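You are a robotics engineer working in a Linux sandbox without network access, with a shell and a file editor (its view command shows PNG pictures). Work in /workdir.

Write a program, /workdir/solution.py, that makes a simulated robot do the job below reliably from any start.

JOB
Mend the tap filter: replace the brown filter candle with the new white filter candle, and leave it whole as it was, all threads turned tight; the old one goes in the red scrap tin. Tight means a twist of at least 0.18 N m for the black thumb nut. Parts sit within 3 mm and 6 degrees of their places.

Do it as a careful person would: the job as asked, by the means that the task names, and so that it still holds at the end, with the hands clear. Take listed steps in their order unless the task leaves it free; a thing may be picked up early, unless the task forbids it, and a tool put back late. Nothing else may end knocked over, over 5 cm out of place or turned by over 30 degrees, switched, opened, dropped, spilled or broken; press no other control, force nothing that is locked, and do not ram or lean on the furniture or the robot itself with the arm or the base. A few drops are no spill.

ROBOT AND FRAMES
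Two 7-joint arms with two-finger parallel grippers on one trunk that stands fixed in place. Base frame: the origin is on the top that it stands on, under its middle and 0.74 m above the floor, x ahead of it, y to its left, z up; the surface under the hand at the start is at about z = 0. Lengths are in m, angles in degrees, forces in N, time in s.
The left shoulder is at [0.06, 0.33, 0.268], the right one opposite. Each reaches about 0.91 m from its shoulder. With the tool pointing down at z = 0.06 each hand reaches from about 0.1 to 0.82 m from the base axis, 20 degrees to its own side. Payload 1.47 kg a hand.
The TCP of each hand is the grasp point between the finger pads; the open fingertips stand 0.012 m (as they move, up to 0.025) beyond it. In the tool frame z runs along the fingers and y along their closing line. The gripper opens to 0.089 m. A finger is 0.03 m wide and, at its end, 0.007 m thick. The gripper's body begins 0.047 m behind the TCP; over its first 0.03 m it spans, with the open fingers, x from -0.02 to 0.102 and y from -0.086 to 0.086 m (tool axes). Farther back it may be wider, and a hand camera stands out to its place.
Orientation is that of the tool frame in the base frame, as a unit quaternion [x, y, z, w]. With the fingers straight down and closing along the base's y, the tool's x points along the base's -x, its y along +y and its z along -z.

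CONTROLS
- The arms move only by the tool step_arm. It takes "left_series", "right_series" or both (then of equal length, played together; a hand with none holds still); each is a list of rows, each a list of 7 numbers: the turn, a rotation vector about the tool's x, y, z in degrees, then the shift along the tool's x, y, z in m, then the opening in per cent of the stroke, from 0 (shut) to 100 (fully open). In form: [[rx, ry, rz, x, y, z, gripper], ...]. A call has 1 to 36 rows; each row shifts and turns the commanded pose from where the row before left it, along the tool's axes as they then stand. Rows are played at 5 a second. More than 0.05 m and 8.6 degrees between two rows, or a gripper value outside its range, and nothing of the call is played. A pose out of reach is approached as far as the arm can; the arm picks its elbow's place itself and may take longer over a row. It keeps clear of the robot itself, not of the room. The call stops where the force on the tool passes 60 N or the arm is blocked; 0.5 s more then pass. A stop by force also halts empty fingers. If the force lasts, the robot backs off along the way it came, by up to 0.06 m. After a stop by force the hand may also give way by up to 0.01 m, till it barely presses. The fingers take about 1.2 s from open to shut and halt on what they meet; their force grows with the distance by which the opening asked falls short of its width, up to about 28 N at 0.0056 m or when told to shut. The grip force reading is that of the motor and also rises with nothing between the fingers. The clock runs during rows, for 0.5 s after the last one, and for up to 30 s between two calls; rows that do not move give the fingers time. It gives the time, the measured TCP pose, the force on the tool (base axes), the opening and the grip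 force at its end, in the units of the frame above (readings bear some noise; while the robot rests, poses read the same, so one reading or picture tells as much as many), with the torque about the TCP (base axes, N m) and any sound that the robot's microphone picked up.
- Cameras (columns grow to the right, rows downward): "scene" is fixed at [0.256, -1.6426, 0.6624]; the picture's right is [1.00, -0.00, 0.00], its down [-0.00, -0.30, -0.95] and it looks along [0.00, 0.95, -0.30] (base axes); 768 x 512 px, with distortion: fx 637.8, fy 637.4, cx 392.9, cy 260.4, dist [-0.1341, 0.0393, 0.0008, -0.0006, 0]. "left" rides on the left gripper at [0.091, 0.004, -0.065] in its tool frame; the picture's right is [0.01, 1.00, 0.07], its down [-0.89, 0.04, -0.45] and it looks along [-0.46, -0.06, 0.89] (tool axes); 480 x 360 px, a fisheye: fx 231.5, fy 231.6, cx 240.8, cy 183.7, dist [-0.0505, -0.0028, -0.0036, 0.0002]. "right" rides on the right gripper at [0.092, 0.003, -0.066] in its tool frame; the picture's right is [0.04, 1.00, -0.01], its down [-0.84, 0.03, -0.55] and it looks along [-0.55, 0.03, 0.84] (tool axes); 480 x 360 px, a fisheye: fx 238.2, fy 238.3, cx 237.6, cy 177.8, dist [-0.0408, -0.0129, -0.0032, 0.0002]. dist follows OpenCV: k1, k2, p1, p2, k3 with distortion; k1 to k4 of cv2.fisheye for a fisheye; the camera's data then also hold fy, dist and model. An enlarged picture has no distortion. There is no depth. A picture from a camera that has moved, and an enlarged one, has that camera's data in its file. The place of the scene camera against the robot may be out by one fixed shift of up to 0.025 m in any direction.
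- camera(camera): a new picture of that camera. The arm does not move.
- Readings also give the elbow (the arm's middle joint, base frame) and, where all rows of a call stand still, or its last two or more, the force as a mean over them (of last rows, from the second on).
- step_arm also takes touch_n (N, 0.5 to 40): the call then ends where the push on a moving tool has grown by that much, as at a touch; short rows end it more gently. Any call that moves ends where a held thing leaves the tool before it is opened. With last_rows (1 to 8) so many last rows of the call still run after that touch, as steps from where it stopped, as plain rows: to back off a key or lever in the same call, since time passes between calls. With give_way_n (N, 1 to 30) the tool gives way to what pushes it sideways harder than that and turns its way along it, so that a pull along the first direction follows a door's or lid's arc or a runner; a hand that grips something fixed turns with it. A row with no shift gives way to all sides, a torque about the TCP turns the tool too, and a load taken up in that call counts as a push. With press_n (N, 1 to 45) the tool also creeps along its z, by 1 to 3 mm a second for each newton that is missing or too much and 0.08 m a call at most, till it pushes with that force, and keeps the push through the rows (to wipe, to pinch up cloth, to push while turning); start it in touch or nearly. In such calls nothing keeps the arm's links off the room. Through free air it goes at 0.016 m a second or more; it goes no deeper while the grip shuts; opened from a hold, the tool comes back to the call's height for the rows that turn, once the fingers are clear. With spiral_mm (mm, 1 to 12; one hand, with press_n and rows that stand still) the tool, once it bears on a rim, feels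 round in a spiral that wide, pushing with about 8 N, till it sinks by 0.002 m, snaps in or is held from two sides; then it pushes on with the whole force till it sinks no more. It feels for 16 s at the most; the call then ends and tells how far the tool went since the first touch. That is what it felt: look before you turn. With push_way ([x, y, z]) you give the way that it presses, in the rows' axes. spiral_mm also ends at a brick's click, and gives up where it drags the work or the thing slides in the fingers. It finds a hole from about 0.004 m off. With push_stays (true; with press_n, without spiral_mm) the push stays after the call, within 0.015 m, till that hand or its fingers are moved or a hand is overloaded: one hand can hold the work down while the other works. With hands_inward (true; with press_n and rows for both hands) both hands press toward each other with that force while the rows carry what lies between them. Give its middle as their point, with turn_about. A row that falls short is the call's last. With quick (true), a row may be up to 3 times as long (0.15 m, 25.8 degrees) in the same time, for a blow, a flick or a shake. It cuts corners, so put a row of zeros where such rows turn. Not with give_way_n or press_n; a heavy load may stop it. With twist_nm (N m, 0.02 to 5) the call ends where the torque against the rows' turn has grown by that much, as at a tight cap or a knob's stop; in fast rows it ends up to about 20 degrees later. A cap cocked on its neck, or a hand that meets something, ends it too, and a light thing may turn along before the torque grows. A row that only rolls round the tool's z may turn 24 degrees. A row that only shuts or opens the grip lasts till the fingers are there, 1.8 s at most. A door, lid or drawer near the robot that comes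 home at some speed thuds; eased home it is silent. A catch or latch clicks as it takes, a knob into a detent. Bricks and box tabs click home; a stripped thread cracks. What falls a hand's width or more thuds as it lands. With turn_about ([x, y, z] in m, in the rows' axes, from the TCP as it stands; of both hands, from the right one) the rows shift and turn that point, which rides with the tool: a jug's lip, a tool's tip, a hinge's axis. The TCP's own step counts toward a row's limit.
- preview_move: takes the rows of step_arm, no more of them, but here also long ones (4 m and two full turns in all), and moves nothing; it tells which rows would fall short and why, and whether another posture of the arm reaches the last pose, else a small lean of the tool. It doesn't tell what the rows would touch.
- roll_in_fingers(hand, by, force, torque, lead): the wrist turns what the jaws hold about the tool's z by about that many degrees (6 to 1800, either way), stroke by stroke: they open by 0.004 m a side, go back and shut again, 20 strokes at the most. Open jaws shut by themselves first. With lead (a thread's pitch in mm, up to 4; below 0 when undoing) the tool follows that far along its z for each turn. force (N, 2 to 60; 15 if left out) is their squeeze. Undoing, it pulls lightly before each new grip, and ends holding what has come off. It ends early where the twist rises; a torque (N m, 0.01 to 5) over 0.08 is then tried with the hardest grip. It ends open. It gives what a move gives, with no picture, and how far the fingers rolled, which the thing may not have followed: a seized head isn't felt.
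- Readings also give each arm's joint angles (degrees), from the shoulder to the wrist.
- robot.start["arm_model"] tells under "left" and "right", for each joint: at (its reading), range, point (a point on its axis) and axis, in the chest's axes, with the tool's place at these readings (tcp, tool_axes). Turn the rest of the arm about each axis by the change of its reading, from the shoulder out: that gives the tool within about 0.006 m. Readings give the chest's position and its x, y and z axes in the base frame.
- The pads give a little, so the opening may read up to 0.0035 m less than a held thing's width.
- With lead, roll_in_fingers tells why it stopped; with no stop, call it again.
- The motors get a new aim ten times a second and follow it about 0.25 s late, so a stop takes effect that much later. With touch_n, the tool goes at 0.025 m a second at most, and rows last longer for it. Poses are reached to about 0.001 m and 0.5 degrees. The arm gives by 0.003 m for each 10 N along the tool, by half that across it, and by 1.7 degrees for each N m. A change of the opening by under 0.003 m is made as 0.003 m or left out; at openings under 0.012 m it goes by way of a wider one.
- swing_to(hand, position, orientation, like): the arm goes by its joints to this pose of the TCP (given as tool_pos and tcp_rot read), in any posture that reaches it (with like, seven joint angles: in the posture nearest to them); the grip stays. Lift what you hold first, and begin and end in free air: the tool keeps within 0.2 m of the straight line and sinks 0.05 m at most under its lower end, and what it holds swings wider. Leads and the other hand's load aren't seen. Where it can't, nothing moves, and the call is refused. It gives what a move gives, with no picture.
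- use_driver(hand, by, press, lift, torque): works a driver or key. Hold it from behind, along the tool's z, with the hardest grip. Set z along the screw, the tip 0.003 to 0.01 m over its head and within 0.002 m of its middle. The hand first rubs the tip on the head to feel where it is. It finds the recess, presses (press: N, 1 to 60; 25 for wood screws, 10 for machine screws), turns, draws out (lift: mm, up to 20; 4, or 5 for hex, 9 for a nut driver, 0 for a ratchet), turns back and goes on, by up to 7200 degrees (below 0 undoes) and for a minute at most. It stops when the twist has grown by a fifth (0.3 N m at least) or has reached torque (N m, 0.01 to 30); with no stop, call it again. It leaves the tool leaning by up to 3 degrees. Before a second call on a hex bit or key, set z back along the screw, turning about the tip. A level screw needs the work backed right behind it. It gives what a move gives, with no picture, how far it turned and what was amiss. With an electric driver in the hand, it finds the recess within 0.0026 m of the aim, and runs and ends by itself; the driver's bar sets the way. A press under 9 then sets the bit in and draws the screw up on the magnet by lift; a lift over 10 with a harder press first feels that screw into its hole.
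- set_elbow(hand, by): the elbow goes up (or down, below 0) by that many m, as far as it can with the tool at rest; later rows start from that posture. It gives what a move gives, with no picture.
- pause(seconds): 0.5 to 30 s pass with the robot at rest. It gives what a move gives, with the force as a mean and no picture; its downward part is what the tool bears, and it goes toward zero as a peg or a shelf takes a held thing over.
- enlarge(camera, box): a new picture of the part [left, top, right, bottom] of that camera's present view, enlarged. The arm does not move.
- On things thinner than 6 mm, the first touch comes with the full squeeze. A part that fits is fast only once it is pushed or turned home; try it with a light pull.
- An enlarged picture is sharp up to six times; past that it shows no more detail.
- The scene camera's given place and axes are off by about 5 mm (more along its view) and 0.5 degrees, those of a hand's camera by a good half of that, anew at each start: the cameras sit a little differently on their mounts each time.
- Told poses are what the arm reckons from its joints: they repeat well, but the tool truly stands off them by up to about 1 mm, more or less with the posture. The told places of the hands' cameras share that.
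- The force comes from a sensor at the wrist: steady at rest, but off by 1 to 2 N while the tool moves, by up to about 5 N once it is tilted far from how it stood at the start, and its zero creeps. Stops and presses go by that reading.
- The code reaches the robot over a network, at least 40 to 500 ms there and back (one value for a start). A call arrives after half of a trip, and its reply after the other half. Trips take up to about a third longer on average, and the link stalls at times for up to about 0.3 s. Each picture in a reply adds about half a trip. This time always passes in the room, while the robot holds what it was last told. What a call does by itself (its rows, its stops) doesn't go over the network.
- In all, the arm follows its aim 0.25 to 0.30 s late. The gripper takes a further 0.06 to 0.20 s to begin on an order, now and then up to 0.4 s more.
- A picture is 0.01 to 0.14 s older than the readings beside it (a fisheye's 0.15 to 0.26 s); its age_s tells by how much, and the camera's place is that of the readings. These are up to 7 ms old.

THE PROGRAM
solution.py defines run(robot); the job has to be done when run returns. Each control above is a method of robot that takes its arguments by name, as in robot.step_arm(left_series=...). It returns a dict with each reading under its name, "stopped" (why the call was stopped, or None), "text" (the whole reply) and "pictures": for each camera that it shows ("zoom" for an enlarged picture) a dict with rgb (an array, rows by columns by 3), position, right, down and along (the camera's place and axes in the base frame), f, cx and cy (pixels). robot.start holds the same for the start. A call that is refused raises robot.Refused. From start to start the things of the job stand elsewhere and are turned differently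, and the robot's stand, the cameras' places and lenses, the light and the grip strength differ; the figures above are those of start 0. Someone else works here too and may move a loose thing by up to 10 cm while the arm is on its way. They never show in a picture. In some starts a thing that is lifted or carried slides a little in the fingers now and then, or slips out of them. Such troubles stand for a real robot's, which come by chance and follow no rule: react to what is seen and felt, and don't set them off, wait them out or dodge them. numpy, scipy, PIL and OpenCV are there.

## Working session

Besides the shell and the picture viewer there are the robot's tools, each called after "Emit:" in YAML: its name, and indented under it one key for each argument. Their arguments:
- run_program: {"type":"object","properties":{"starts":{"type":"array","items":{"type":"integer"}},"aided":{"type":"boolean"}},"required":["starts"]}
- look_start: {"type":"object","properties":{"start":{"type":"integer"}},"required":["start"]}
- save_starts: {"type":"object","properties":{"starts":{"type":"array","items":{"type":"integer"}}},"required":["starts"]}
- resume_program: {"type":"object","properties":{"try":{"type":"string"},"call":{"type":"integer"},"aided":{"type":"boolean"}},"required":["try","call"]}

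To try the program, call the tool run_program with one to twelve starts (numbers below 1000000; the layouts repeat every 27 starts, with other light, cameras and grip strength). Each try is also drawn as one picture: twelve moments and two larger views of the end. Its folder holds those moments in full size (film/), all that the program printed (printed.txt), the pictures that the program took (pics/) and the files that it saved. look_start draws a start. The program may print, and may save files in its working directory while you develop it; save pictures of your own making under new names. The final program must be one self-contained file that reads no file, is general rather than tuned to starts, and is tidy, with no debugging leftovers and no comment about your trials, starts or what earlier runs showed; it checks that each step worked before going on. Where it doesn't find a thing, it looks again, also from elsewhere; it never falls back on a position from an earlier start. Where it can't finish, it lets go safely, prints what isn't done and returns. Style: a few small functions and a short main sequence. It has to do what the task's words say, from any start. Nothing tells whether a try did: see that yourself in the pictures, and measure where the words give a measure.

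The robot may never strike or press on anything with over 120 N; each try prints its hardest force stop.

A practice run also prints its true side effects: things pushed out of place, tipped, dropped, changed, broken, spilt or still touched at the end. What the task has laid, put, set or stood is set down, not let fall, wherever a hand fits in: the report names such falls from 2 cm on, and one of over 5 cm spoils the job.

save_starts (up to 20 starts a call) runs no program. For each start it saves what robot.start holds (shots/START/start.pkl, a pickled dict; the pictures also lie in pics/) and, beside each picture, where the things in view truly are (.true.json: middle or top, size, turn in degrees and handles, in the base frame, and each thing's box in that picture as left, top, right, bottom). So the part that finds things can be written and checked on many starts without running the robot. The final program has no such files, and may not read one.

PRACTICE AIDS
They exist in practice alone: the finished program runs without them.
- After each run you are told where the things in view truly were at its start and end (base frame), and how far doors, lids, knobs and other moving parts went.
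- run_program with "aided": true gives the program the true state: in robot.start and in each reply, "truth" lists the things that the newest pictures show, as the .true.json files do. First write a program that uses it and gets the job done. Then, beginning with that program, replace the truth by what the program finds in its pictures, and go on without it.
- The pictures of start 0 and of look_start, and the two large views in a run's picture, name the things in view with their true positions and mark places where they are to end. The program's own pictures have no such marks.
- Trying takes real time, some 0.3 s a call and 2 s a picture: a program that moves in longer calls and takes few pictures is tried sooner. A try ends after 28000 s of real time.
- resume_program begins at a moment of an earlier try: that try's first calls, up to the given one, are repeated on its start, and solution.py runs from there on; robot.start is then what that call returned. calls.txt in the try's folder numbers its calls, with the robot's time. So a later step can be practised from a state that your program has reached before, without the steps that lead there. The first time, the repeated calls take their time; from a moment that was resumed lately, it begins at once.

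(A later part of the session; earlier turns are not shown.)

```bash
cd /workdir && cat src/d_hand.py src/e_bench.py
```

```text
# ---------------------------------------------------------------- one arm

class Hand:
    """Moves one arm and works its camera. aim is the commanded pose, load the part held, hold its pose in the tool."""

    def __init__(self, robot, side):
        self.robot, self.side, self.reading = robot, side, robot.start
        self.name, self.sense = f"{side} hand", 1 if side == "left" else -1
        self.shoulder = np.add(robot.start["chest position"], robot.start["arm_model"][side]["point"][0])
        self.aim, self.opening, self.resting = self.tool, STROKE, False
        self.load, self.hold, self.missed = None, None, []
        self.correction, self.measured = np.eye(4), False
        self.first_view = self.view(robot.start["pictures"][side])

    def read(self, name):
        return np.array(self.reading[f"{self.side}_{name}"])

    @property
    def tool(self):
        return pose(self.read("tool_pos"), Rotation.from_quat(self.read("tcp_rot")).as_rotvec(degrees=True))

    @property
    def wrist(self):
        """The last joint's angle, counted like a heading."""
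        return self.sense * self.read("joint angles")[6]

    def to_flange(self, tool):
        return transform(tool, -.247 * UP) - self.shoulder

    def wrist_at(self, tool):
        return wrapped(heading_of(tool) - bearing(self.to_flange(tool)) - 180)

    def strain(self, tool):
        """A cost of a pose: about 1 where the arm is nearly stretched, folded, wound up or at the other shoulder."""
        span = self.to_flange(tool)
        along = span @ tool[:3, 2]
        stretch = np.hypot(along, np.sqrt(span @ span - along ** 2) - .076)
        gaps = norm(transform(tool, np.outer((0, 1), CAMERA))[:, :2] - self.shoulder[:2] * (1, -1), axis=1)
        return ((max(stretch - .57, .22 - stretch, 0) / .06) ** 4 + (self.wrist_at(tool) / 160) ** 8
                + sum((np.maximum(.26 - gaps, 0) / .08) ** 4)
                + 5 * sum(norm((tool - missed)[:2] * (1, 1, 2, 15)) < 1.1 for missed in self.missed))

    def play(self, steps, **options):
        """Play steps, given in the tool's frame. True if the call was stopped."""
        for done in range(0, len(steps), 36):
            chunk = steps[done:done + 36]
            percent = 100 * np.clip(self.opening / STROKE, 0, 1)
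            rows = [np.r_[turn_of(step), step[:3, 3], percent].round(6).tolist() for step in chunk]
            self.reading = self.robot.step_arm(**{f"{self.side}_series": rows}, **options)
            self.aim = np.linalg.multi_dot([self.aim, *chunk])
            error = inv(self.aim) @ self.tool
            astray = self.reading["stopped"] or norm(error[:3, 3]) > .004 or norm(turn_of(error)) > 2
            self.aim = self.aim @ part_of(error, 1 if astray else .25)
            if self.load and self.read("grip_width") < self.opening + .005:
                lost, self.load = self.load, None
                lost.frame = self.tool @ self.hold
                raise Setback(f"the {lost.name} left the fingers")
            if self.reading["stopped"]:
                return True
        return False

    def follow(self, poses, pace=.04, **options):
        """Go through the poses along straight lines, by at most pace a row. True if stopped."""
        steps, here = [], self.aim
        for target in poses:
            start, whole = here, inv(here) @ target
            count = int(max(norm(whole[:3, 3]) / pace, norm(turn_of(whole)) / 8.4)) + 1
            for share in np.arange(1, count + 1) / count:
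                steps.append(inv(here) @ start @ part_of(whole, share))
                here = here @ steps[-1]
        return self.play(steps, **options)

    def move(self, *poses, pace=.04):
        """Go through the poses. If that fails, note it and go back."""
        path = [self.aim, *poses]
        if self.follow(poses, pace) or norm((self.tool - poses[-1]) * (1, 1, 1, 10)) > .15:
            self.missed.append(poses[-1])
            reached = np.argmin([norm((self.tool - tool) * (1, 1, 1, 10)) for tool in path[:-1]])
            self.follow(path[max(reached - 1, 0)::-1], pace)
            raise Setback(f"the {self.name} did not get where it was sent")

    def feel(self, target, force=4, pace=.005):
        """Go slowly toward the target. True if something was touched on the way."""
        return self.follow([target], pace, touch_n=force)

    def roll(self, angle, advance, pace=23.9, **options):
        """Turn about the fingers' axis, clockwise from above, and advance along it. True if stopped."""
        count = int(abs(angle) / pace) + 1
        return self.play([pose(UP * advance / count, UP * angle / count)] * count, **options)

    def jaws(self, opening):
        self.opening = opening
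        self.play([np.eye(4)])

    def grip(self, part, lean=0):
        """Shut the fingers on a part and give way to it if it pushes them sideways."""
        before = self.read("force")
        self.jaws(part.span(lean) - .012)
        if abs(self.read("grip_width") - part.span(lean)) > .0045:
            raise Setback(f"the fingers did not get hold of the {part.name}")
        push = (self.read("force") - before) * (1, 1, 0)
        if norm(push) > 2:
            self.follow([pose(np.clip(push, -6, 6) * .00025) @ self.aim])

    def release(self):
        part, self.load = self.load, None
        part.frame, part.astray = self.tool @ self.hold, False
        self.jaws(self.opening + .032)

    def overhead(self, direction, distance, wrist=0):
        """A pose high above the table, at that direction and distance from the shoulder."""
        return tool_pose(transform(pose(self.shoulder, UP * direction), X * distance + UP * .1), direction + 180 + wrist)

    def swing(self, target):
        """Go by the joints, with the elbow up, from one high pose to another."""
        like = [-self.sense * bearing(self.to_flange(target)), -30, 0, 110, 0, 95, self.sense * self.wrist_at(target)]
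        self.reading = self.robot.swing_to(hand=self.side, position=target[:3, 3].tolist(), like=np.array(like).tolist(),
                                           orientation=Rotation.from_matrix(target[:3, :3]).as_quat().tolist())
        self.aim, self.resting = self.tool, False

    def view(self, picture):
        in_front = [(self.tool @ self.hold, self.load.radius, self.load.height)] if self.load else []
        return View(picture, self.tool, self.read("grip_width"), self.correction, in_front)

    def look(self):
        self.reading = self.robot.pause(seconds=.5)
        return self.view(self.robot.camera(camera=self.side)["pictures"][self.side])

    def close_up(self, shape, frame):
        """An enlarged view of a shape at that pose."""
        corners = np.array([(x * (drum.radius + .004), y * (drum.radius + .004), z) for drum in shape
                            for x, y in ((1, 0), (0, 1), (-1, 0), (0, -1), *product((-.7, .7), repeat=2))
                            for z in (drum.low, drum.high)])
        pixels = self.first_view.project(transform(self.first_view.tool @ inv(self.tool) @ frame, corners))
        size = self.first_view.size
        half = np.clip(np.ptp(pixels, axis=0).max() / 2 + 8, 50, size.min() / 2 - 1)
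        middle = np.clip((pixels.min(axis=0) + pixels.max(axis=0)) / 2, half, size - half)
        box = np.r_[middle - half, middle + half].astype(int).tolist()
        return self.view(self.robot.enlarge(camera=self.side, box=box)["pictures"]["zoom"])


def hand_balls(opening):
    """The hand as balls (x, y, z, radius) in the tool's frame: fingers, knuckles, body, wrist and camera."""
    balls = [(0, 0, z, .048) for z in (-.09, -.14, -.19, -.24)] + [(*CAMERA, .025), (.06, 0, -.1, .03)]
    for side in (-1, 1):
        balls += [(0, side * (opening / 2 + .002), fingertip(opening) - .015, .015),
                  (0, side * (opening / 2 + .025), -.045, .022)]
    return np.array(balls)


def lift_needed(tool, balls, obstacles, margin):
    """How far the balls would have to rise to clear the obstacles, which are posts (x, y, top, radius)."""
    centres = transform(tool, balls[:, :3])
    gaps = norm(centres[:, None, :2] - obstacles[:, :2], axis=2) - balls[:, 3:] - obstacles[:, 3]
    return np.where(gaps < margin, obstacles[:, 2] + margin - centres[:, 2:] + balls[:, 3:], 0).max(initial=0)


def crowding(tool, balls, obstacles):
    """A cost of a pose for coming near the obstacles; tall ones count more."""
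    lifts = np.array([lift_needed(tool, balls, obstacles, margin) for margin in (0, .015, .03)])
    return ((lifts > 0) + 3 * np.minimum(lifts, .3)) @ (20, 2, .2)


# ---------------------------------------------------------------- the bench and what is on it

WAIST = .55


class Part:
    """A part of the filter: its seat's height on the foot, and the width and height at which the fingertips take it."""

    def __init__(self, name, shape, seat, width, fingers):
        self.name, self.shape, self.seat, self.width, self.fingers = name, shape, seat, width, fingers
        self.frame, self.astray, self.false_finds = None, False, []

    def rescale(self, scale):
        self.shape = sized(self.shape, scale)
        self.seat, self.width, self.fingers = self.seat * scale, self.width * scale, self.fingers * scale

    @property
    def radius(self):
        return max(drum.radius for drum in self.shape)

    @property
    def height(self):
        return max(drum.high for drum in self.shape)

    @property
    def middle(self):
        return transform(self.frame, UP * self.height / 2)

    @property
    def fallen(self):
        return self.frame is not None and tilt_of(self.frame[:3, 2]) > 45

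    def span(self, lean):
        return self.width if lean < 90 else 2 * self.radius - .0005

    def hold(self, lean=0):
        """Its pose in the tool when it is taken with the fingers leaning that much from its axis.

        Taken from the side (90) or from below (180), it is left free above its waist.
        """
        height, beyond = {90: (self.height * WAIST - .015, .008),
                          180: (self.height * WAIST, 0)}.get(lean, (self.fingers + .004, .004))
        return inv(tool_pose(UP * height, 0, lean) @ pose(UP * (beyond - fingertip(self.span(lean)))))


SURVEY = [("left", (.48, .05, .42), 15, 0), ("left", (.28, .12, .42), 20, -15),
          ("right", (.48, -.28, .42), 190, -20), ("right", (.28, -.14, .42), -20, -15)]
SECOND_SURVEY = [("left", (.40, .28, .42), 190, -15), ("left", (.38, -.02, .42), 180, -15),
                 ("right", (.50, -.10, .42), -15, -10), ("right", (.36, -.36, .42), 90, -25)]
BOARD_TOP, TIN_FLOOR = .010, .004


class Bench:
    """Knows where things are and takes the hands among them. stack lists the parts on the rod."""

    def __init__(self, robot):
        self.hands = {side: Hand(robot, side) for side in ("left", "right")}
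        self.troubles = Setback, robot.Refused
        self.old = Part("brown candle", CANDLE, .037, .035, .070)
        self.new = Part("white candle", CANDLE, .037, .035, .070)
        self.tube = Part("clear tube", TUBE, .031, .0555, .080)
        self.lid = Part("lid", LID, .1287, .031, .015)
        self.nut = Part("thumb nut", NUT, .153, .0255, .0035)
        self.parts = [self.old, self.new, self.tube, self.lid, self.nut]
        self.stack = [self.old, self.tube, self.lid, self.nut]
        self.foot, self.scale = pose(), 1
        self.tin = self.board = self.free = self.tall = None

    @property
    def table(self):
        return self.foot[2, 3]

    @property
    def rod_top(self):
        return self.table + ROD_TOP * self.scale

    def other(self, hand):
        return next(each for each in self.hands.values() if each is not hand)

    def hand_for(self, place):
        return min(self.hands.values(), key=lambda hand: norm(place - hand.shoulder))

    def holder(self, part):
        return next((hand for hand in self.hands.values() if hand.load is part), None)

    def frame_of(self, part):
        return raised(self.foot, part.seat) if part in self.stack else part.frame

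    def loose(self, *but):
        return [part for part in self.parts if part not in (*self.stack, *but) and not self.holder(part)]

    def scrapped(self, part):
        return part is self.old and part in self.loose() and norm((part.middle - self.tin)[:2]) < .04

    def filter_shape(self):
        """The foot with the parts on it, less the edges that are faint or whose height is unsure."""
        shape = sized(FOOT, self.scale)
        for part in self.stack:
            plain = part is self.lid or (part is self.stack[-1] and part is not self.nut)
            shape += [drum._replace(edges=drum.edges * plain) for drum in sized(part.shape, 1, part.seat)]
        return shape

    def obstacles(self, hand, *but):
        """Posts (x, y, top, radius) for all but the given parts: the robot's own, the things', the unknown ground."""
        posts = [(0, 0, .1, .07), (-.01, 0, 1, .03), (*self.foot[:2, 3], .03, .09),
                 (*self.tin[:2], .03, .1), (*self.board[:2], .02, .13)]
        posts += [(*each.shoulder[:2], 1, .09 if each is hand else .12) for each in self.hands.values()]
        if not set(but) & {*self.stack, "rod"}:
            posts.append((*self.foot[:2, 3], ROD_TOP * self.scale, .03))
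        for part in self.loose(*but):
            ends = transform(part.frame, np.outer([0, .5, 1], UP * part.height))
            posts += [(x, y, max(z - self.table, 2 * part.radius), part.radius) for x, y, z in ends]
        unknown = CELLS[::4, ::4][self.tall[::4, ::4]]
        return np.vstack([posts, np.c_[unknown + UP * .27, np.full(len(unknown), .01)]]) + (0, 0, self.table, 0)

    def route(self, hand, target):
        """Poses on the way to the target that keep a berth round the other hand, the mast and the shoulders."""
        start, other = hand.aim, self.other(hand)
        turn = (hand.wrist_at(target) - hand.wrist
                + wrapped(bearing(hand.to_flange(target)) - bearing(hand.to_flange(start))))
        turn += wrapped(heading_of(target) - heading_of(start) - turn)
        lean, shift = turn_of(inv(pose(turn=UP * turn) @ start) @ target), (target - start)[:3, 3]
        shares = np.linspace(0, 1, int(max(norm(shift) / .025, np.hypot(turn, norm(lean)) / 8)) + 2)
        path = np.array([pose(start[:3, 3] + shift * share, UP * turn * share) @ pose(turn=turn_of(start))
                         @ pose(turn=lean * share) for share in shares])
        for point, centre, berth in ((ORIGIN, other.aim[:3, 3], .25), (ORIGIN, ORIGIN, .18),
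                                     (ORIGIN, hand.shoulder, .26), (ORIGIN, other.shoulder, .26),
                                     (CAMERA, other.shoulder, .24)):
            away = (path @ (*point, 1))[:, :2] - centre[:2]
            gaps = norm(away, axis=1)
            wanted = np.interp(shares, (0, 1), gaps[[0, -1]]) + .2 * norm(shift) * np.sin(np.pi * shares)
            path[:, :2, 3] += away * np.maximum(np.minimum(wanted, berth) / gaps - 1, 0)[:, None]
        return path

    def travel(self, hand, target):
        """Go to the target, rising over whatever is in the way of the hand or its load."""
        balls, path = hand_balls(hand.opening), self.route(hand, target)
        if hand.load:
            sag = hand.load.radius * max(np.hypot(*(tool @ hand.hold)[:2, 2]) for tool in path)
            ends = transform(hand.hold, np.outer([hand.load.radius - sag, hand.load.height], UP))
            balls = np.vstack([balls, np.c_[ends, [hand.load.radius] * 2]])
        obstacles = np.array([(0, 0, self.table, 2), *(post for post in self.obstacles(hand) if post[2] < .5)])
        lifts = ndimage.maximum_filter1d([lift_needed(tool, balls, obstacles, .015) for tool in path], 3)
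        hand.move(*map(raised, path, lifts), target, pace=.03 if hand.load else .048)

    def gate(self, hand, tool):
        """The high pose by which the hand comes to a place on the bench or leaves it."""
        for direction in np.linspace(bearing(hand.to_flange(tool)), 60 * hand.sense, 12):
            gate = hand.overhead(direction, .28, np.clip(hand.wrist_at(tool), -140, 140))
            if norm((gate - self.other(hand).aim)[:2, 3]) > .33 and norm(gate[:2, 3]) > .2:
                break
        return gate

    def rest(self, hand):
        if not hand.resting:
            if hand.aim[2, 3] < .35:
                self.travel(hand, self.gate(hand, hand.aim))
            hand.swing(hand.overhead(60 * hand.sense, .42))
            hand.resting = True

    def bring(self, hand, target, alone=True):
        if alone:
            self.rest(self.other(hand))
        if hand.resting:
            hand.swing(self.gate(hand, target))
        self.travel(hand, target)

    def stance(self, hand, part, frame, hold, lift, *but):
        """The cost and the tool pose of the best way to have a part at that pose, turned anyhow about its axis."""
        balls, obstacles = hand_balls(part.width + .02), self.obstacles(hand, part, *but)
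        tools = [frame @ pose(turn=UP * spin) @ inv(hold) for spin in range(0, 360, 15)]
        return min(((hand.strain(tool) + hand.strain(raised(tool, lift)) + crowding(tool, balls, obstacles)
                     + 100 * (abs(tool[2, 1]) > .2 or tool[2, 2] > -.5)
                     + abs(hand.wrist_at(tool) - hand.wrist) / 2000, tool) for tool in tools), key=first)

    def look_round(self, hand, place):
        """Take the hand's camera round a place and yield a view from each side."""
        hand.opening = hand.opening if hand.load else STROKE
        for wrist, lean, height in ((120, 0, .27), (40, -25, .21), (-40, 10, .215), (-120, 0, .215)):
            balls, obstacles, options = hand_balls(hand.opening), self.obstacles(hand, "rod"), []
            for shift, share in product(grid(.16, .04), (1, .5, 0)):
                tool = tool_pose(shift + (*place[:2], self.table + height),
                                 bearing(place - hand.shoulder) + 180 + wrist, lean * share)
                options.append((hand.strain(tool) + crowding(tool, balls, obstacles) + 20 * norm(shift) - share / 2, tool))
            self.bring(hand, min(options, key=first)[1])
            yield hand.look()
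```

```bash
cd /workdir && cat src/f_find.py src/z_dev.py src/zz_fault.py
```

```text
# ---------------------------------------------------------------- finding and measuring

def survey(bench):
    """Look over the table from above for the filter, the white candle, the tin and free room."""
    for hand in sorted(bench.hands.values(), key=lambda hand: -hand.sense * hand.aim[1, 3]):
        hand.move(raised(hand.aim, max(.38 - hand.aim[2, 3], 0)))
        bench.rest(hand)
    views = []
    for outlooks in (SURVEY, SECOND_SURVEY):
        for side, *place in outlooks:
            hand = bench.hands[side]
            bench.rest(bench.other(hand))
            hand.swing(tool_pose(*place))
            views.append(hand.look())
        if read_survey(bench, views):
            return
    raise Setback("the filter, the white candle and the tin were not all found")


def read_survey(bench, views):
    bench.free = np.any([ndimage.binary_opening(ndimage.binary_closing(table_colours(view, 0)[1]), iterations=2)
                         for view in views], axis=0)
    places = [place for place in CELLS[16:160:12, 8::12].reshape(-1, 3) if bench.free[cells_near(place, .09)].any()]
    score, bench.foot = search(views, bench.filter_shape(), [pose(place) for place in places], grid(.03, .003))
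    tins = [tin for tin in (find_tin(view, 0) for view in views) if tin is not None]
    if score < .55 or not tins:
        return False
    bench.tin = min(tins, key=lambda tin: norm(tin - bench.foot[:3, 3]))
    known = bench.free | cells_near(bench.tin, .1) | cells_near(bench.foot[:3, 3], .09)
    bench.tall = distance_to(distance_to(known) > .075) < .075
    room = distance_to(bench.tall | cells_near(bench.foot[:3, 3], .04)) > .035
    frames = [pose(place + UP * .006) for place in places if room[cell_of(place)]]
    score, bench.new.frame = search(views, CANDLE, frames, grid(.03, .003))
    bench.board = bench.new.middle
    return score > .55


def touch_table(bench):
    """Feel how high the table is, at a free spot near the filter."""
    hand, spot = bench.hand_for(bench.foot[:3, 3]), Part("bare spot", [Drum(0, 0, 0)], 0, 0, 0)
    place = parking_place(bench, hand)
    low = bench.stance(hand, spot, pose(place), spot.hold(), .05)[1]
    hand.opening = 0
    bench.bring(hand, raised(low, .06))
    if not is_bare(bench, hand.look(), place) or abs(lower(hand, raised(low, -.005))) > .011:
        bench.free &= ~cells_near(place, .04)
        raise Setback("the table was not felt where it should be")
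    bench.foot[2, 3] = hand.tool[2, 3] - fingertip(0)
    bench.new.frame[2, 3] = bench.table + BOARD_TOP


def measure(bench, hand):
    """Look at the filter from several sides: for its place and size, and for how the camera sits on the hand."""
    views = []
    for view in bench.look_round(hand, bench.foot[:3, 3]):
        spot_filter(bench, hand, view)
        views.append(hand.close_up(bench.filter_shape(), bench.foot))
    found = fit(views, bench.filter_shape(), bench.foot, (.005, .005, .0003), camera=(.004, .3), reach=.006,
                scale=.002 if bench.other(hand).measured else .03)
    if found.support < .45:
        raise Setback("the filter could not be measured")
    bench.foot, bench.scale = found.frame, bench.scale * found.scale
    hand.correction, hand.measured = found.correction, True
    for part in bench.parts:
        part.rescale(found.scale)


def spot_filter(bench, hand, view):
    """Find the filter roughly in a whole picture; if it is gone, look round for it."""
    shape = bench.filter_shape()
    score, frame = search([view], shape, [bench.foot], grid(.012, .001))
    if score < .5:
        views = list(bench.look_round(hand, bench.foot[:3, 3]))
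        score, frame = search(views, shape, [pose(shift) @ bench.foot for shift in grid(.12, .04)], grid(.02, .002))
        if score > .5:
            bench.foot = frame
        raise Setback("the filter is not where it was")
    bench.foot = frame


def locate_filter(bench, hand, view):
    spot_filter(bench, hand, view)
    shape = bench.filter_shape()
    found = fit([hand.close_up(shape, bench.foot)], shape, bench.foot, (.003, .003, 0))
    if found.support < .35:
        raise Setback("the filter does not look as it should")
    bench.foot = found.frame


def level_doubt(frame):
    """How far, along its own axes, a part that rests on a known ground may be off."""
    return np.where(abs(frame[2, :3]) > .7, .0008, .003)


def locate(bench, hand, part):
    """Measure the exact place of a part that is about where it was."""
    view = hand.look()
    if part in bench.stack:
        return locate_filter(bench, hand, view)
    frames = part.frame, search([view], part.shape, [part.frame], grid(.012, .001))[1]
    view = hand.close_up(part.shape, part.frame)
    found = best_fit(view, part.shape, frames, level_doubt(part.frame))
    if found.support < .34:
        part.astray = True
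        raise Setback(f"the {part.name} is not where it was")
    part.frame = found.frame


def resting_poses(bench, part, place):
    """The poses in which a part may have come to rest at a place: on an end, on its side, or propped on an edge."""
    grounds = [0] + [height for height, middle, radius in (
        (BOARD_TOP, bench.board, .14), (TIN_FLOOR, bench.tin, .08), (FOOT_TOP, bench.foot[:3, 3], .07))
        if norm((place - middle)[:2]) < radius]
    level, propped = ((0, 90), (70,)) if part.height > 2 * part.radius else ((0, 90, 180), (25, 155))
    ways = list(product(grounds, level))
    if any(norm((place - middle)[:2]) < .13 for middle in (bench.tin, bench.foot[:3, 3])):
        ways += product([0], propped)
    for ground, tilt in ways:
        tilted = pose(turn=Y * tilt) @ pose(-UP * part.height / 2)
        height = bench.table + ground + abs(tilted[2, :3]) @ (part.radius, 0, part.height / 2)
        for heading in range(0, 360, 24 if tilt == 90 else 15) if tilt % 180 else [0]:
            yield pose((*place[:2], height), UP * heading) @ tilted


def has_room(bench, part, frame):
    """Whether a part can be at that pose, for all the other things."""
    middle = transform(frame, UP * part.height / 2)
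    on_foot = middle[2] - bench.table > .025 + (part.height / 2 if frame[2, 2] > .7 else part.radius)
    return (norm((middle - bench.foot[:3, 3])[:2]) > (.02 if on_foot else .07) and not bench.tall[cell_of(middle)]
            and all(norm((middle - other.middle)[:2]) > other.radius + .01 for other in bench.loose(part))
            and all(norm(middle - false_find) > .025 for false_find in part.false_finds[-2:]))


def likeliest_pose(bench, part, views, place):
    """The pose near a place, or down on the rod, in which the views show a part best."""
    matches = [search(views, part.shape, [frame], grid(.02, .002), 3)
               for spot in place + grid(.16, .04) for frame in resting_poses(bench, part, spot)]
    frames = [frame for _, frame in sorted(matches, key=first) if has_room(bench, part, frame)][-20:]
    if not frames or all(other.seat != part.seat for other in bench.stack):
        frames.append(raised(bench.foot, part.seat))
    fits = [fit(views, part.shape, frame, level_doubt(frame), tilt=(3, 3), reach=.004) for frame in frames]
    return max(fits, key=lambda found: found.support + search(views, part.shape, [found.frame], grid(.001, .001), 3)[0]).frame


def seek(bench, part):
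    """Look round for a part that has fallen or been moved, then see from close by which way up it is."""
    place = transform(pose(part.middle, UP * 137 * len(part.false_finds)), X * .12 * bool(part.false_finds))
    hand = bench.hand_for(place)
    frame = likeliest_pose(bench, part, list(bench.look_round(hand, place)), place)
    middle = transform(frame, UP * part.height / 2)
    views = [hand.close_up(part.shape, frame) for _ in bench.look_round(hand, middle)]
    ends = sorted((frame, frame @ pose(UP * part.height, Y * 180)),
                  key=lambda end: norm((end - part.frame)[:2, 3]) - round(end[2, 2]))
    likely, reversed_ = (fit(views, part.shape, end, level_doubt(end), tilt=(3, 3)) for end in ends)
    found = reversed_ if reversed_.support > likely.support + .05 else likely
    if found.support < .34:
        part.false_finds.append(middle)
        raise Setback(f"the {part.name} was not found")
    part.frame, part.astray, part.false_finds = found.frame, False, []
    if norm((part.middle - bench.foot[:3, 3])[:2]) < .008 and not part.fallen:
        bench.stack.append(part)
    elif tilt_of(part.frame[:3, 2]) < 5:
        part.frame = pose(part.frame[:3, 3])


def check_hold(hand, view):
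    """Measure how the part sits in the fingers: about as it was taken, or slid and swivelled."""
    part, held = hand.load, hand.tool @ hand.hold
    frames = [hand.tool @ pose(UP * .012, Y * angle) @ pose(UP * -.012) @ hand.hold for angle in range(-15, 16, 3)]
    shifts = grid(.012, .001)[:, [0, 2, 1]] @ hand.tool[:3, :3].T
    moved = search([view.unmasked()], part.shape, frames, shifts)[1]
    view = hand.close_up(part.shape, moved).unmasked()
    sight = (moved - view.camera)[:3, 3]
    kept = best_fit(view, part.shape, [held @ pose(X * shift) for shift in (0, -.002, .002)],
                    (.002, .0003, .001), tilt=(.1, .2), reach=.0015)
    slid = best_fit(view, part.shape, [pose(sight * share) @ moved for share in (0, -.02, .02)],
                    (.002, .0003, .002), tilt=(.3, 2), reach=.0015)
    found = slid if slid.support > kept.support + .08 else kept
    if found.support > .3:
        hand.hold = inv(hand.tool) @ found.frame


def parking_place(bench, hand):
    """A free spot near the filter that the hand reaches with ease."""
    taken = ~bench.free | cells_near(bench.foot[:3, 3], .09) | cells_near(bench.tin, .09) | cells_near(bench.board, .12)
    for part in bench.loose():
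        taken |= cells_near(part.middle, .045)
    cost = (cells_from(bench.foot[:3, 3]) + 20 * np.maximum(.05 - distance_to(taken), 0)
            + 2 * np.maximum(.1 - distance_to(bench.tall | cells_near(ORIGIN, .08)), 0)
            + 10 * np.maximum(abs(cells_from(hand.shoulder) - .45) - .17, 0)
            + 10 * np.maximum(.28 - cells_from(bench.other(hand).shoulder), 0))
    return CELLS[np.unravel_index(cost.argmin(), cost.shape)] + UP * bench.table


def is_bare(bench, view, place):
    seen, wood, *_ = table_colours(view, bench.table)
    spot = cells_near(place, .04) & seen
    return wood[spot].sum() >= .6 * spot.sum()



# ================================================================ DEV ONLY
import pickle as _pk, time as _time, traceback as _tb
_D = dict(calls=0, truth={}, bench=None, n=0, clock=0)
_NAMES = {'brown candle': 'brown filter candle', 'white candle': 'white filter candle', 'clear tube': 'clear filter tube', 'lid': 'blue filter lid', 'thumb nut': 'black thumb nut'}
def _log(*a):
    with open('log.txt', 'a') as f: print(*a, file=f)
def _mm(v): return (np.array(v) * 1000).round(1).tolist()
class _Robot:
    def __init__(s, r):
        s.r, s.start, s.Refused = r, r.start, r.Refused
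        s.note(r.start)
    def note(s, rep):
        for t in rep.get('truth') or []:
            o = _D['truth'].get(t['name'])
            if 'centre' in t and o and (norm(np.subtract(o['centre'], t['centre'])) > .0025 or abs(o.get('tilt', 0) - t.get('tilt', 0)) > 1 or ('foot' in t['name'] and abs(o['yaw'] - t['yaw']) > 1)):
                _log('  T', t['name'], o['centre'], '->', t['centre'], 'yaw', t.get('yaw'), 'tilt', t.get('tilt'))
            _D['truth'][t['name']] = t
    def __getattr__(s, name):
        def call(**kw):
            try: rep = getattr(s.r, name)(**kw)
            except s.r.Refused as e:
                _log('!! REFUSED', name, e); raise
            _D['calls'] += 1; _D['clock'] = rep.get('clock', _D['clock'])
            if name in ('step_arm', 'swing_to', 'roll_in_fingers'):
                k = kw.get('hand') or ('left' if 'left_series' in kw else 'right')
                tool = pose(rep[k + '_tool_pos'], Rotation.from_quat(rep[k + '_tcp_rot']).as_rotvec(degrees=True))
                o = {a: b for a, b in kw.items() if a in ('touch_n', 'twist_nm', 'press_n', 'spiral_mm')}
                ex = [l[:150] for l in rep['text'].split('\n') if not l.startswith(('left_', 'right_', 'chest', 'clock', 'right joints', 'left joints', 'stopped in', 'stops so'))]
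                _log('   c%d' % _D['calls'], 't%.0f' % rep['clock'], k[0], name[:5], len(kw.get(k + '_series', [])), *o.items(), rep[k + '_tool_pos'], 'h%.0f l%.1f' % (heading_of(tool), 180 - tilt_of(tool[:3, 2])), 'F', rep[k + '_force'], 'Tz', rep[k + '_wrist_torque'][2], 'w', rep[k + '_grip_width'], 'j', np.round(rep[k + '_joint angles']).astype(int).tolist(), ('STOP ' + rep['stopped'][11:90]) if rep['stopped'] else '', *(['EXTRA'] + ex if ex else []))
            if name in ('camera', 'enlarge'): s.note(rep)
            return rep
        return call
def _pack(v):
    if hasattr(v, '_id'): return dict(ref=v._id, in_front=v.in_front)
    v._id = _D['ids'] = _D.get('ids', 0) + 1
    p = dict(v.picture); p['rgb'] = cv2.imencode('.jpg', p['rgb'], [cv2.IMWRITE_JPEG_QUALITY, 97, cv2.IMWRITE_JPEG_SAMPLING_FACTOR, cv2.IMWRITE_JPEG_SAMPLING_FACTOR_444])[1]
    return dict(picture=p, tool=v.tool, opening=v.opening, camera=v.camera, in_front=v.in_front, id=v._id)
def _dump(kind, **kw):
    _D['n'] += 1
    with open('data.pkl', 'ab') as f: _pk.dump(dict(kind=kind, n=_D['n'], call=_D['calls'], truth=dict(_D['truth']), ctx=_D.get('ctx'), **kw), f)
    return _D['n']
_fit, _search = fit, search
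def fit(views, shape, frame, *a, **kw):
    r = _fit(views, shape, frame, *a, **kw)
    n = _dump('fit', views=[_pack(v) for v in views], shape=[tuple(d) for d in shape], frame=frame, a=a, kw=kw, result=tuple(r))
    _log('  fit#%d' % n, 'support %.2f' % r.support, 'moved', _mm((r.frame - frame)[:3, 3]), *(['scale %.4f' % r.scale, 'cam', _mm(r.correction[:3, 3]), turn_of(r.correction).round(2)] if 'camera' in kw else []))
    return r
def search(views, shape, frames, shifts, *a):
    r = _search(views, shape, frames, shifts, *a)
    if a and len(shifts) > 100: return r
    n = _dump('search', views=[_pack(v) for v in views], shape=[tuple(d) for d in shape], frames=np.array(frames, 'f'), shifts=shifts.astype('f'), result=r)
    _log('  search#%d' % n, len(frames), 'score %.2f' % r[0], _mm(r[1][:3, 3]))
    return r
def _cmp(part, frame):
    t = _D['truth'].get(_NAMES[part.name])
    return ('err', _mm(transform(frame, UP * part.height / 2) - t['centre']), 'tilt %.1f' % tilt_of(frame[:3, 2]), 'true', t['tilt']) if t else ()
def _cmpfoot(b):
    t = _D['truth'].get('blue filter foot')
    return ('err', _mm(b.foot[:3, 3] - [*t['centre'][:2], t['foot_top_z'][0]]), 'scale %.3f true %.3f' % (b.scale, sum(t['size']) / .472)) if t else (_mm(b.foot[:3, 3]), '%.3f' % b.scale)
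def _wrap(owner, name, after=None, head=False):
    f = owner[name] if isinstance(owner, dict) else getattr(owner, name)
    def g(*a, **kw):
        tag = ' '.join([name] + [getattr(x, 'name', None) or getattr(x, 'side', '') for x in a if isinstance(x, (Part, Hand))])
        if head: _log('#' * head, tag, 'c%d t%.0f' % (_D['calls'], _D['clock']))
        old = _D.get('ctx'); _D['ctx'] = tag + ''.join(' ' + x.load.name for x in a if isinstance(x, Hand) and x.load)
        try: r = f(*a, **kw)
        finally: _D['ctx'] = old
        if after: _log(' =', tag, *after(r, *a))
        return r
    g.__name__, g.__doc__ = f.__name__, f.__doc__
    if isinstance(owner, dict): owner[name] = g
    else: setattr(owner, name, g)
_G = globals()
_wrap(_G, 'measure', lambda r, b, *a: _cmpfoot(b), 2)
_wrap(_G, 'touch_table', lambda r, b, *a: _cmpfoot(b), 2)
_wrap(_G, 'survey', lambda r, b: (*_cmpfoot(b), *_cmp(b.new, b.new.frame), b.tin.round(3), _D['truth'].get('scrap', {}).get('top')), 2)
_wrap(_G, 'locate_filter', lambda r, b, *a: _cmpfoot(b)[:2])
_wrap(_G, 'locate', lambda r, b, h, p: () if p in b.stack else _cmp(p, p.frame))
_wrap(_G, 'seek', lambda r, b, p: ('stack' * (p in b.stack), *_cmp(p, b.frame_of(p))), 1)
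_wrap(_G, 'check_hold', lambda r, h, *a: (h.load.name, 'hold', _mm((h.hold - h.load.hold())[:3, 3]), 'axis', np.degrees(h.hold[:2, 2]).round(1), *_cmp(h.load, h.tool @ h.hold)))
_wrap(_G, 'lower', lambda r, *a: ['%.1f' % (r * 1000)])
_wrap(_G, 'find_tin', lambda r, *a: [r if r is None else r.round(3)])
_wrap(_G, 'take', lambda r, *a: [r.side, 'lean %.0f' % (180 - tilt_of(r.hold[:3, 2]))])
for _n in 'unscrew tighten take_off scrap put_back'.split(): _wrap(_G, _n, head=2)
for _n in 'hand_over park put_on_rod steady let_go'.split(): _wrap(_G, _n, head=1)
_print = print
def print(*a, **kw):
    if 'file' not in kw: _log('!!', *a, 'c%d' % _D['calls'])
    _print(*a, **kw)
_persist = persist
def persist(bench, step, *things):
    state = {k: v for k, v in vars(bench).items() if k in ('foot', 'scale', 'tin', 'board', 'free', 'tall')}
    state.update(parts=[dict(vars(p), shape=[tuple(d) for d in p.shape]) for p in bench.parts], stack=[bench.parts.index(p) for p in bench.stack],
                 hands={k: {a: getattr(h, a) for a in ('aim', 'opening', 'resting', 'correction')} for k, h in bench.hands.items()})
    _dump('state', state=state, step=step.__name__)
    return _persist(bench, step, *things)
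_run = run
def run(robot):
    t = _time.time()
    try: _run(_Robot(robot))
    except Exception as e:
        _log('!! CRASH', _tb.format_exc()); print('CRASH', repr(e))
    _log('END real %.0f s cpu %.0f' % (_time.time() - t, _time.process_time()))
_PLAN = {(0.46, 0.02, 0.31): (6, ['drop take_off thumb nut', 'drop take_off lid', 'drop put_back white candle', 'drop put_back clear tube', 'drop put_back lid', 'drop put_back thumb nut']), (0.35, 0.31, 0.35): (13, ['drop put_back clear tube', 'drop put_back lid', 'drop put_back thumb nut']), (0.37, 0.13, 0.36): (1, ['drop take_off thumb nut', 'drop take_off lid', 'drop put_back lid', 'drop put_back thumb nut']), (0.34, 0.19, 0.39): (20, ['drop put_back white candle', 'drop put_back clear tube', 'drop put_back lid', 'drop put_back thumb nut']), (0.31, -0.06, 0.42): (22, ['drop put_back clear tube', 'drop put_back lid', 'drop put_back thumb nut']), (0.39, -0.01, 0.38): (24, ['drop put_back clear tube', 'drop put_back lid', 'drop put_back thumb nut']), (0.39, -0.06, 0.32): (26, ['drop take_off thumb nut', 'drop take_off lid', 'drop put_back lid', 'drop put_back thumb nut']), (0.39, 0.01, 0.39): (9, ['drop take_off thumb nut', 'drop take_off lid', 'drop scrap brown candle', 'drop put_back thumb nut']), (0.39, -0.06, 0.33): (4, ['drop take_off thumb nut', 'drop put_back thumb nut']), (0.35, 0.17, 0.4): (7, ['drop take_off thumb nut', 'drop put_back thumb nut'])}

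_run2, _persist2, _seek2 = run, persist, seek
def run(robot):
    s, _D['faults'] = _PLAN.get(tuple(round(x, 2) for x in robot.start['left_tool_pos']), (0, []))
    _D['rng'] = np.random.default_rng(s + 0); _log('PLAN', _D['faults'])
    class R:
        def __getattr__(self, n): return getattr(robot, n)
        def step_arm(self, **kw):
            k = 'left' if 'left_series' in kw else 'right'; rows = kw[k + '_series']; h = _D['bench'].hands[k]
            tag = h.load and 'drop %s %s' % (_D['step'], h.load.name)
            names = [f.name for f in _tb.extract_stack()]
            if tag in _D['faults'] and 'hover' in names and 'travel' in names and len(rows) > 4:
                _D['faults'].remove(tag); n = int(_D['rng'].integers(2, len(rows) - 2))
                rows = [r[:6] + [min(100, r[6] + 35) if i >= n else r[6]] for i, r in enumerate(rows[:n + 3])]
                rep = dict(robot.step_arm(**{k + '_series': rows})); _log('!! INJECT', tag, rep[k + '_tool_pos'])
                rep[k + '_grip_width'] = h.opening; rep['stopped'] = 'injected drop........'
                return rep
            return robot.step_arm(**kw)
    _run2(R())
def persist(bench, step, *parts):
    _D['bench'], _D['step'] = bench, step.__name__
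    here = ' '.join([step.__name__] + [p.name for p in parts])
    for what in ('foot', 'tin', 'part'):
        if 'move %s %s' % (what, here) in _D['faults']:
            at = {'foot': bench.foot[:3, 3], 'tin': bench.tin, 'part': parts and parts[0].frame is not None and parts[0].frame[:3, 3]}[what]
            ways = [transform(pose(turn=UP * a), X * .09) for a in _D['rng'].uniform(0, 360, 12)]
            way = max(ways, key=lambda w: distance_to(bench.tall | cells_near(ORIGIN, .1) | cells_near(bench.new.middle if what == 'foot' else bench.foot[:3, 3], .05))[cell_of(at + w)])
            at += way; _log('!! INJECT move', what, here, way.round(3))
    return _persist2(bench, step, *parts)
def seek(bench, part):
    look, kept = bench.look_round, []
    bench.look_round = lambda *a: (kept.append(v) or v for v in look(*a))
    place = part.middle
    try: _seek2(bench, part)
    finally:
        del bench.look_round
        if len(kept) >= 4:
            t = _D['truth'].get(_NAMES[part.name], dict(centre=[0,0,0],tilt=0))
            _log('!! SOUGHT', part.name, '#%d' % _dump('seek', views=[_pack(v) for v in kept[:4]], part=bench.parts.index(part), place=place), 'true', t['centre'], 'tilt', t['tilt'], 'from place %.3f foot %.3f tin %.3f' % tuple(norm((np.array(t['centre']) - x)[:2]) for x in (place, bench.foot[:3, 3], bench.tin)))
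```

```bash
cd /workdir && grep -nE 'INJECT|SOUGHT|= seek|hand_over|passed its limit|^!!|^##' runs/012_start7/log.txt | cut -c1-210 | head -70
```

```text
2:## survey c0 t0
19:## touch_table c17 t32
28:## unscrew c25 t61
29:## measure left hand c25 t61
101:## take_off thumb nut c98 t222
115:!! INJECT drop take_off thumb nut [0.5095, -0.0449, 0.0544]
117:!! Setback: the thumb nut left the fingers. c108
178:!! SOUGHT thumb nut #63 true [0.511, -0.024, 0.0] tilt 0 from place 0.021 foot 0.117 tin 0.273
179:!! Setback: the thumb nut was not found. c141
239:!! SOUGHT thumb nut #108 true [0.511, -0.024, 0.0] tilt 0 from place 0.021 foot 0.117 tin 0.273
240:!! Setback: the thumb nut was not found. c174
300:!! SOUGHT thumb nut #153 true [0.511, -0.024, 0.0] tilt 0 from place 0.021 foot 0.117 tin 0.273
301:!! Setback: the thumb nut was not found. c207
361: = seek thumb nut  err [-1.0, 0.1, 0.2] tilt 0.0 true 0
362:!! SOUGHT thumb nut #198 true [0.511, -0.024, 0.0] tilt 0 from place 0.021 foot 0.117 tin 0.273
363:## take_off thumb nut c240 t579
391:## take_off lid c257 t606
420:## take_off clear tube c274 t636
449:## scrap brown candle c291 t668
496:## put_back white candle c318 t718
529:## put_back clear tube c338 t760
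563:## put_back lid c358 t799
597:## put_back thumb nut c378 t831
604:!! Setback: the thumb nut is not where it was. c382
664:!! SOUGHT thumb nut #336 true [0.577, -0.003, 0.0] tilt 0 from place 0.079 foot 0.117 tin 0.211
665:!! Setback: the thumb nut was not found. c415
725: = seek thumb nut  err [-144.9, 105.4, 4.3] tilt 95.8 true 0
726:!! SOUGHT thumb nut #381 true [0.577, -0.003, 0.0] tilt 0 from place 0.079 foot 0.117 tin 0.211
727:   c449 t1014 l step_ 12 [0.4329, 0.09, 0.1108] h-269 l5.7 F [0.3, -0.4, -0.4] Tz -0.03 w 0.0465 j [37, 3, -6, 135, 8, 39, -64] STOP row 12 (left hand): the force on the tool passed its limit at 386 N (the 
729:!! Setback: the left hand did not get where it was sent. c450
735:## measure right hand c454 t1026
747:   c472 t1059 r step_ 11 [0.4374, 0.0966, 0.1077] h90 l6.2 F [-2.4, 0.5, 2.3] Tz -0.01 w 0.0439 j [97, 42, -57, 100, 33, 59, 120] STOP row 11 (right hand): the force on the tool passed its limit at 103 N (t
749:!! Setback: the right hand did not get where it was sent. c473
756:   c479 t1081 l step_ 18 [0.4336, 0.0878, 0.1113] h-270 l5.8 F [-0.1, -0.9, 0.9] Tz -0.02 w 0.0465 j [48, 4, -16, 135, 9, 39, -65] STOP row 18 (left hand): the force on the tool passed its limit at 117 N (t
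758:!! Setback: the left hand did not get where it was sent. c480
766:!! Setback: the right hand did not get where it was sent. c486
772:   c491 t1119 l step_ 18 [0.4367, 0.084, 0.1104] h-269 l7.5 F [-3.3, -0.5, 2.9] Tz 0.02 w 0.046 j [48, 3, -16, 137, 8, 34, -64] STOP row 18 (left hand): the force on the tool passed its limit at 150 N (the 
774:!! Setback: the left hand did not get where it was sent. c492
780:   c497 t1138 r step_ 22 [0.4316, 0.0911, 0.1096] h-270 l5.8 F [0.0, 0.3, 0.4] Tz 0.02 w 0.0465 j [38, 29, 14, 98, -12, 59, 147] STOP row 22 (right hand): the force on the tool passed its limit at 100 N (th
782:!! Setback: the right hand did not get where it was sent. c498
788:   c503 t1158 l step_ 18 [0.4325, 0.089, 0.1101] h-270 l5.5 F [-1.1, -0.1, 1.7] Tz -0.01 w 0.0465 j [47, 4, -16, 135, 9, 39, -66] STOP row 18 (left hand): the force on the tool passed its limit at 125 N (th
790:!! Setback: the left hand did not get where it was sent. c504
796:   c509 t1176 r step_ 22 [0.4309, 0.0897, 0.1085] h-270 l5.8 F [-1.1, -0.4, 2.4] Tz 0.03 w 0.0465 j [37, 28, 15, 99, -12, 58, 147] STOP row 22 (right hand): the force on the tool passed its limit at 103 N (
798:!! Setback: the right hand did not get where it was sent. c510
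803:!! Not done: put back thumb nut c513
804:!! Not done: tighten c513
```

```bash
cd /workdir && sed -n '363,392p;597,606p;720,730p' runs/012_start7/log.txt | cut -c1-200; ls runs/012_start7 runs/012_start7/film | head -40; grep -E 'foot' runs/012_start7/log.txt | head -3
```

```text
## take_off thumb nut c240 t579
   c241 t584 l step_ 9 [0.5105, -0.0237, 0.0538] h75 l0.1 F [-0.7, 0.2, 0.0] Tz -0.01 w 0.0467 j [6, 39, 38, 102, -30, 50, -48] 
  search#199 1 score 0.83 [511.0, -24.9, -8.2]
  fit#200 support 0.75 moved [0.4, 0.2, -0.3]
  fit#201 support 0.77 moved [-0.6, 1.2, -0.3]
 = locate left hand thumb nut err [-0.6, 0.3, -0.1] tilt 0.0 true 0
   c245 t587 l step_ 1 [0.5102, -0.024, 0.0535] h75 l0.2 F [-0.6, 0.5, 0.1] Tz -0.02 w 0.0389 j [6, 39, 38, 102, -30, 50, -48] 
   c246 t590 l step_ 7 ('touch_n', 4) [0.5108, -0.0234, 0.0201] h75 l0.2 F [-0.5, 0.4, -0.1] Tz -0.01 w 0.0389 j [7, 42, 35, 102, -32, 47, -46] 
   c247 t591 l step_ 1 [0.5107, -0.0234, 0.02] h75 l0.2 F [-0.6, 0.3, -0.1] Tz -0.01 w 0.0265 j [7, 42, 35, 102, -32, 47, -46] 
   c248 t593 l step_ 4 [0.5108, -0.0233, 0.0557] h75 l0.0 F [0.1, 0.4, -0.4] Tz -0.02 w 0.0265 j [6, 39, 38, 102, -30, 50, -48] 
 = take thumb nut left lean 0
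# park left hand c248 t593
   c249 t595 l step_ 4 [0.5101, -0.0453, 0.0544] h90 l0.1 F [-0.3, 0.2, -0.6] Tz -0.01 w 0.0265 j [11, 40, 34, 98, -28, 51, -33] 
  T black thumb nut [0.511, -0.024, 0.0] -> [0.51, -0.045, 0.035] yaw -135.0 tilt 0
  search#202 11 score 0.85 [510.2, -43.2, 24.1]
  fit#203 support 0.90 moved [-0.3, 0.3, -0.1]
  fit#204 support 0.89 moved [-0.3, 2.3, -0.0]
  fit#205 support 0.90 moved [-0.3, -1.6, -0.2]
  fit#206 support 0.91 moved [-0.2, -1.5, 1.8]
  fit#207 support 0.92 moved [-0.2, 0.1, 0.1]
  fit#208 support 0.87 moved [-0.3, -3.0, 3.4]
 = check_hold left hand thumb nut hold [-0.3, 0.3, 0.1] axis [0. 0.] err [-0.1, 0.1, -0.5] tilt 0.2 true 0
   c253 t598 l step_ 1 [0.5101, -0.0451, 0.0546] h90 l0.2 F [-0.3, 0.2, -0.6] Tz -0.02 w 0.0265 j [11, 40, 34, 98, -28, 51, -33] 
   c254 t601 l step_ 6 ('touch_n', 4) [0.5101, -0.0455, 0.0287] h90 l0.1 F [0.0, 0.2, -0.5] Tz -0.01 w 0.0265 j [11, 43, 34, 98, -31, 48, -31] 
   c255 t603 l step_ 12 ('touch_n', 4) [0.5106, -0.0456, 0.0199] h90 l0.1 F [-0.1, 0.4, 0.4] Tz -0.01 w 0.0265 j [11, 44, 34, 98, -31, 48, -31] STOP row 8 (left hand): the force on the tool changed by
 = lower left hand -0.0
   c256 t604 l step_ 1 [0.5106, -0.0456, 0.0198] h90 l0.2 F [-0.1, 0.5, 0.1] Tz -0.01 w 0.0465 j [11, 44, 34, 98, -31, 48, -31] 
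   c257 t606 l step_ 2 [0.5106, -0.0453, 0.06] h90 l0.1 F [-0.5, 0.4, -0.3] Tz -0.02 w 0.0465 j [10, 40, 36, 98, -28, 52, -33] 
## take_off lid c257 t606
   c258 t610 l step_ 13 [0.5092, 0.0926, 0.2139] h-240 l0.2 F [-0.1, 0.5, -0.1] Tz -0.01 w 0.0515 j [-7, 10, 37, 109, -6, 63, -27] 
## put_back thumb nut c378 t831
   c379 t835 l step_ 14 [0.5094, -0.0446, 0.0525] h-225 l0.3 F [0.1, -1.1, 0.0] Tz -0.02 w 0.046 j [-108, -42, 142, 98, 32, 52, -25] 
  T blue filter lid [0.509, 0.093, 0.212] -> [0.511, 0.093, 0.137] yaw 88.0 tilt 0
  T black thumb nut [0.511, -0.046, 0.0] -> [0.577, -0.003, 0.0] yaw -131.0 tilt 0
  search#289 1 score 0.17 [511.0, -52.0, -8.6]
  fit#290 support 0.03 moved [-0.1, -0.5, -0.0]
  fit#291 support 0.05 moved [0.5, 0.8, 0.0]
!! Setback: the thumb nut is not where it was. c382
# let_go c382 t836
   c383 t839 l step_ 1 [0.5096, -0.0442, 0.0527] h-225 l0.3 F [0.3, -1.0, 0.3] Tz -0.03 w 0.0759 j [-108, -42, 142, 98, 32, 52, -25] 
   c437 t995 l step_ 13 [0.433, 0.1028, 0.2015] h-172 l24.8 F [0.7, -0.4, 0.3] Tz 0.01 w 0.0888 j [29, -15, 8, 143, -27, 37, 65] 
   c441 t1001 l step_ 13 [0.4327, 0.1024, 0.2065] h-251 l10.0 F [0.5, -1.5, 0.0] Tz -0.03 w 0.0888 j [42, 1, -7, 118, -6, 69, -34] 
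   c445 t1007 l step_ 13 [0.433, 0.1028, 0.2062] h29 l0.2 F [0.3, -0.8, -0.2] Tz -0.02 w 0.0888 j [41, -5, -10, 126, -1, 59, -119] 
  fit#379 support 0.35 moved [-1.3, -0.4, -0.1]
  fit#380 support 0.32 moved [0.0, -0.4, -0.7]
 = seek thumb nut  err [-144.9, 105.4, 4.3] tilt 95.8 true 0
!! SOUGHT thumb nut #381 true [0.577, -0.003, 0.0] tilt 0 from place 0.079 foot 0.117 tin 0.211
   c449 t1014 l step_ 12 [0.4329, 0.09, 0.1108] h-269 l5.7 F [0.3, -0.4, -0.4] Tz -0.03 w 0.0465 j [37, 3, -6, 135, 8, 39, -64] STOP row 12 (left hand): the force on the tool passed its limit at 386 N
   c450 t1017 l step_ 11 [0.4336, 0.1026, 0.2062] h28 l0.6 F [0.5, -0.9, -0.1] Tz -0.03 w 0.0465 j [38, -4, -6, 126, -1, 59, -120] 
!! Setback: the left hand did not get where it was sent. c450
# let_go c450 t1017
runs/012_start7:
calls.txt
data.pkl
film
film.png
log.txt
pics
printed.txt
solution.py

runs/012_start7/film:
00_0s.png
01_43s.png
02_86s.png
03_122s.png
04_176s.png
05_243s.png
06_415s.png
07_590s.png
08_771s.png
09_907s.png
10_1062s.png
11_1187s.png
!! SOUGHT thumb nut #63 true [0.511, -0.024, 0.0] tilt 0 from place 0.021 foot 0.117 tin 0.273
!! SOUGHT thumb nut #108 true [0.511, -0.024, 0.0] tilt 0 from place 0.021 foot 0.117 tin 0.273
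!! SOUGHT thumb nut #153 true [0.511, -0.024, 0.0] tilt 0 from place 0.021 foot 0.117 tin 0.273
```

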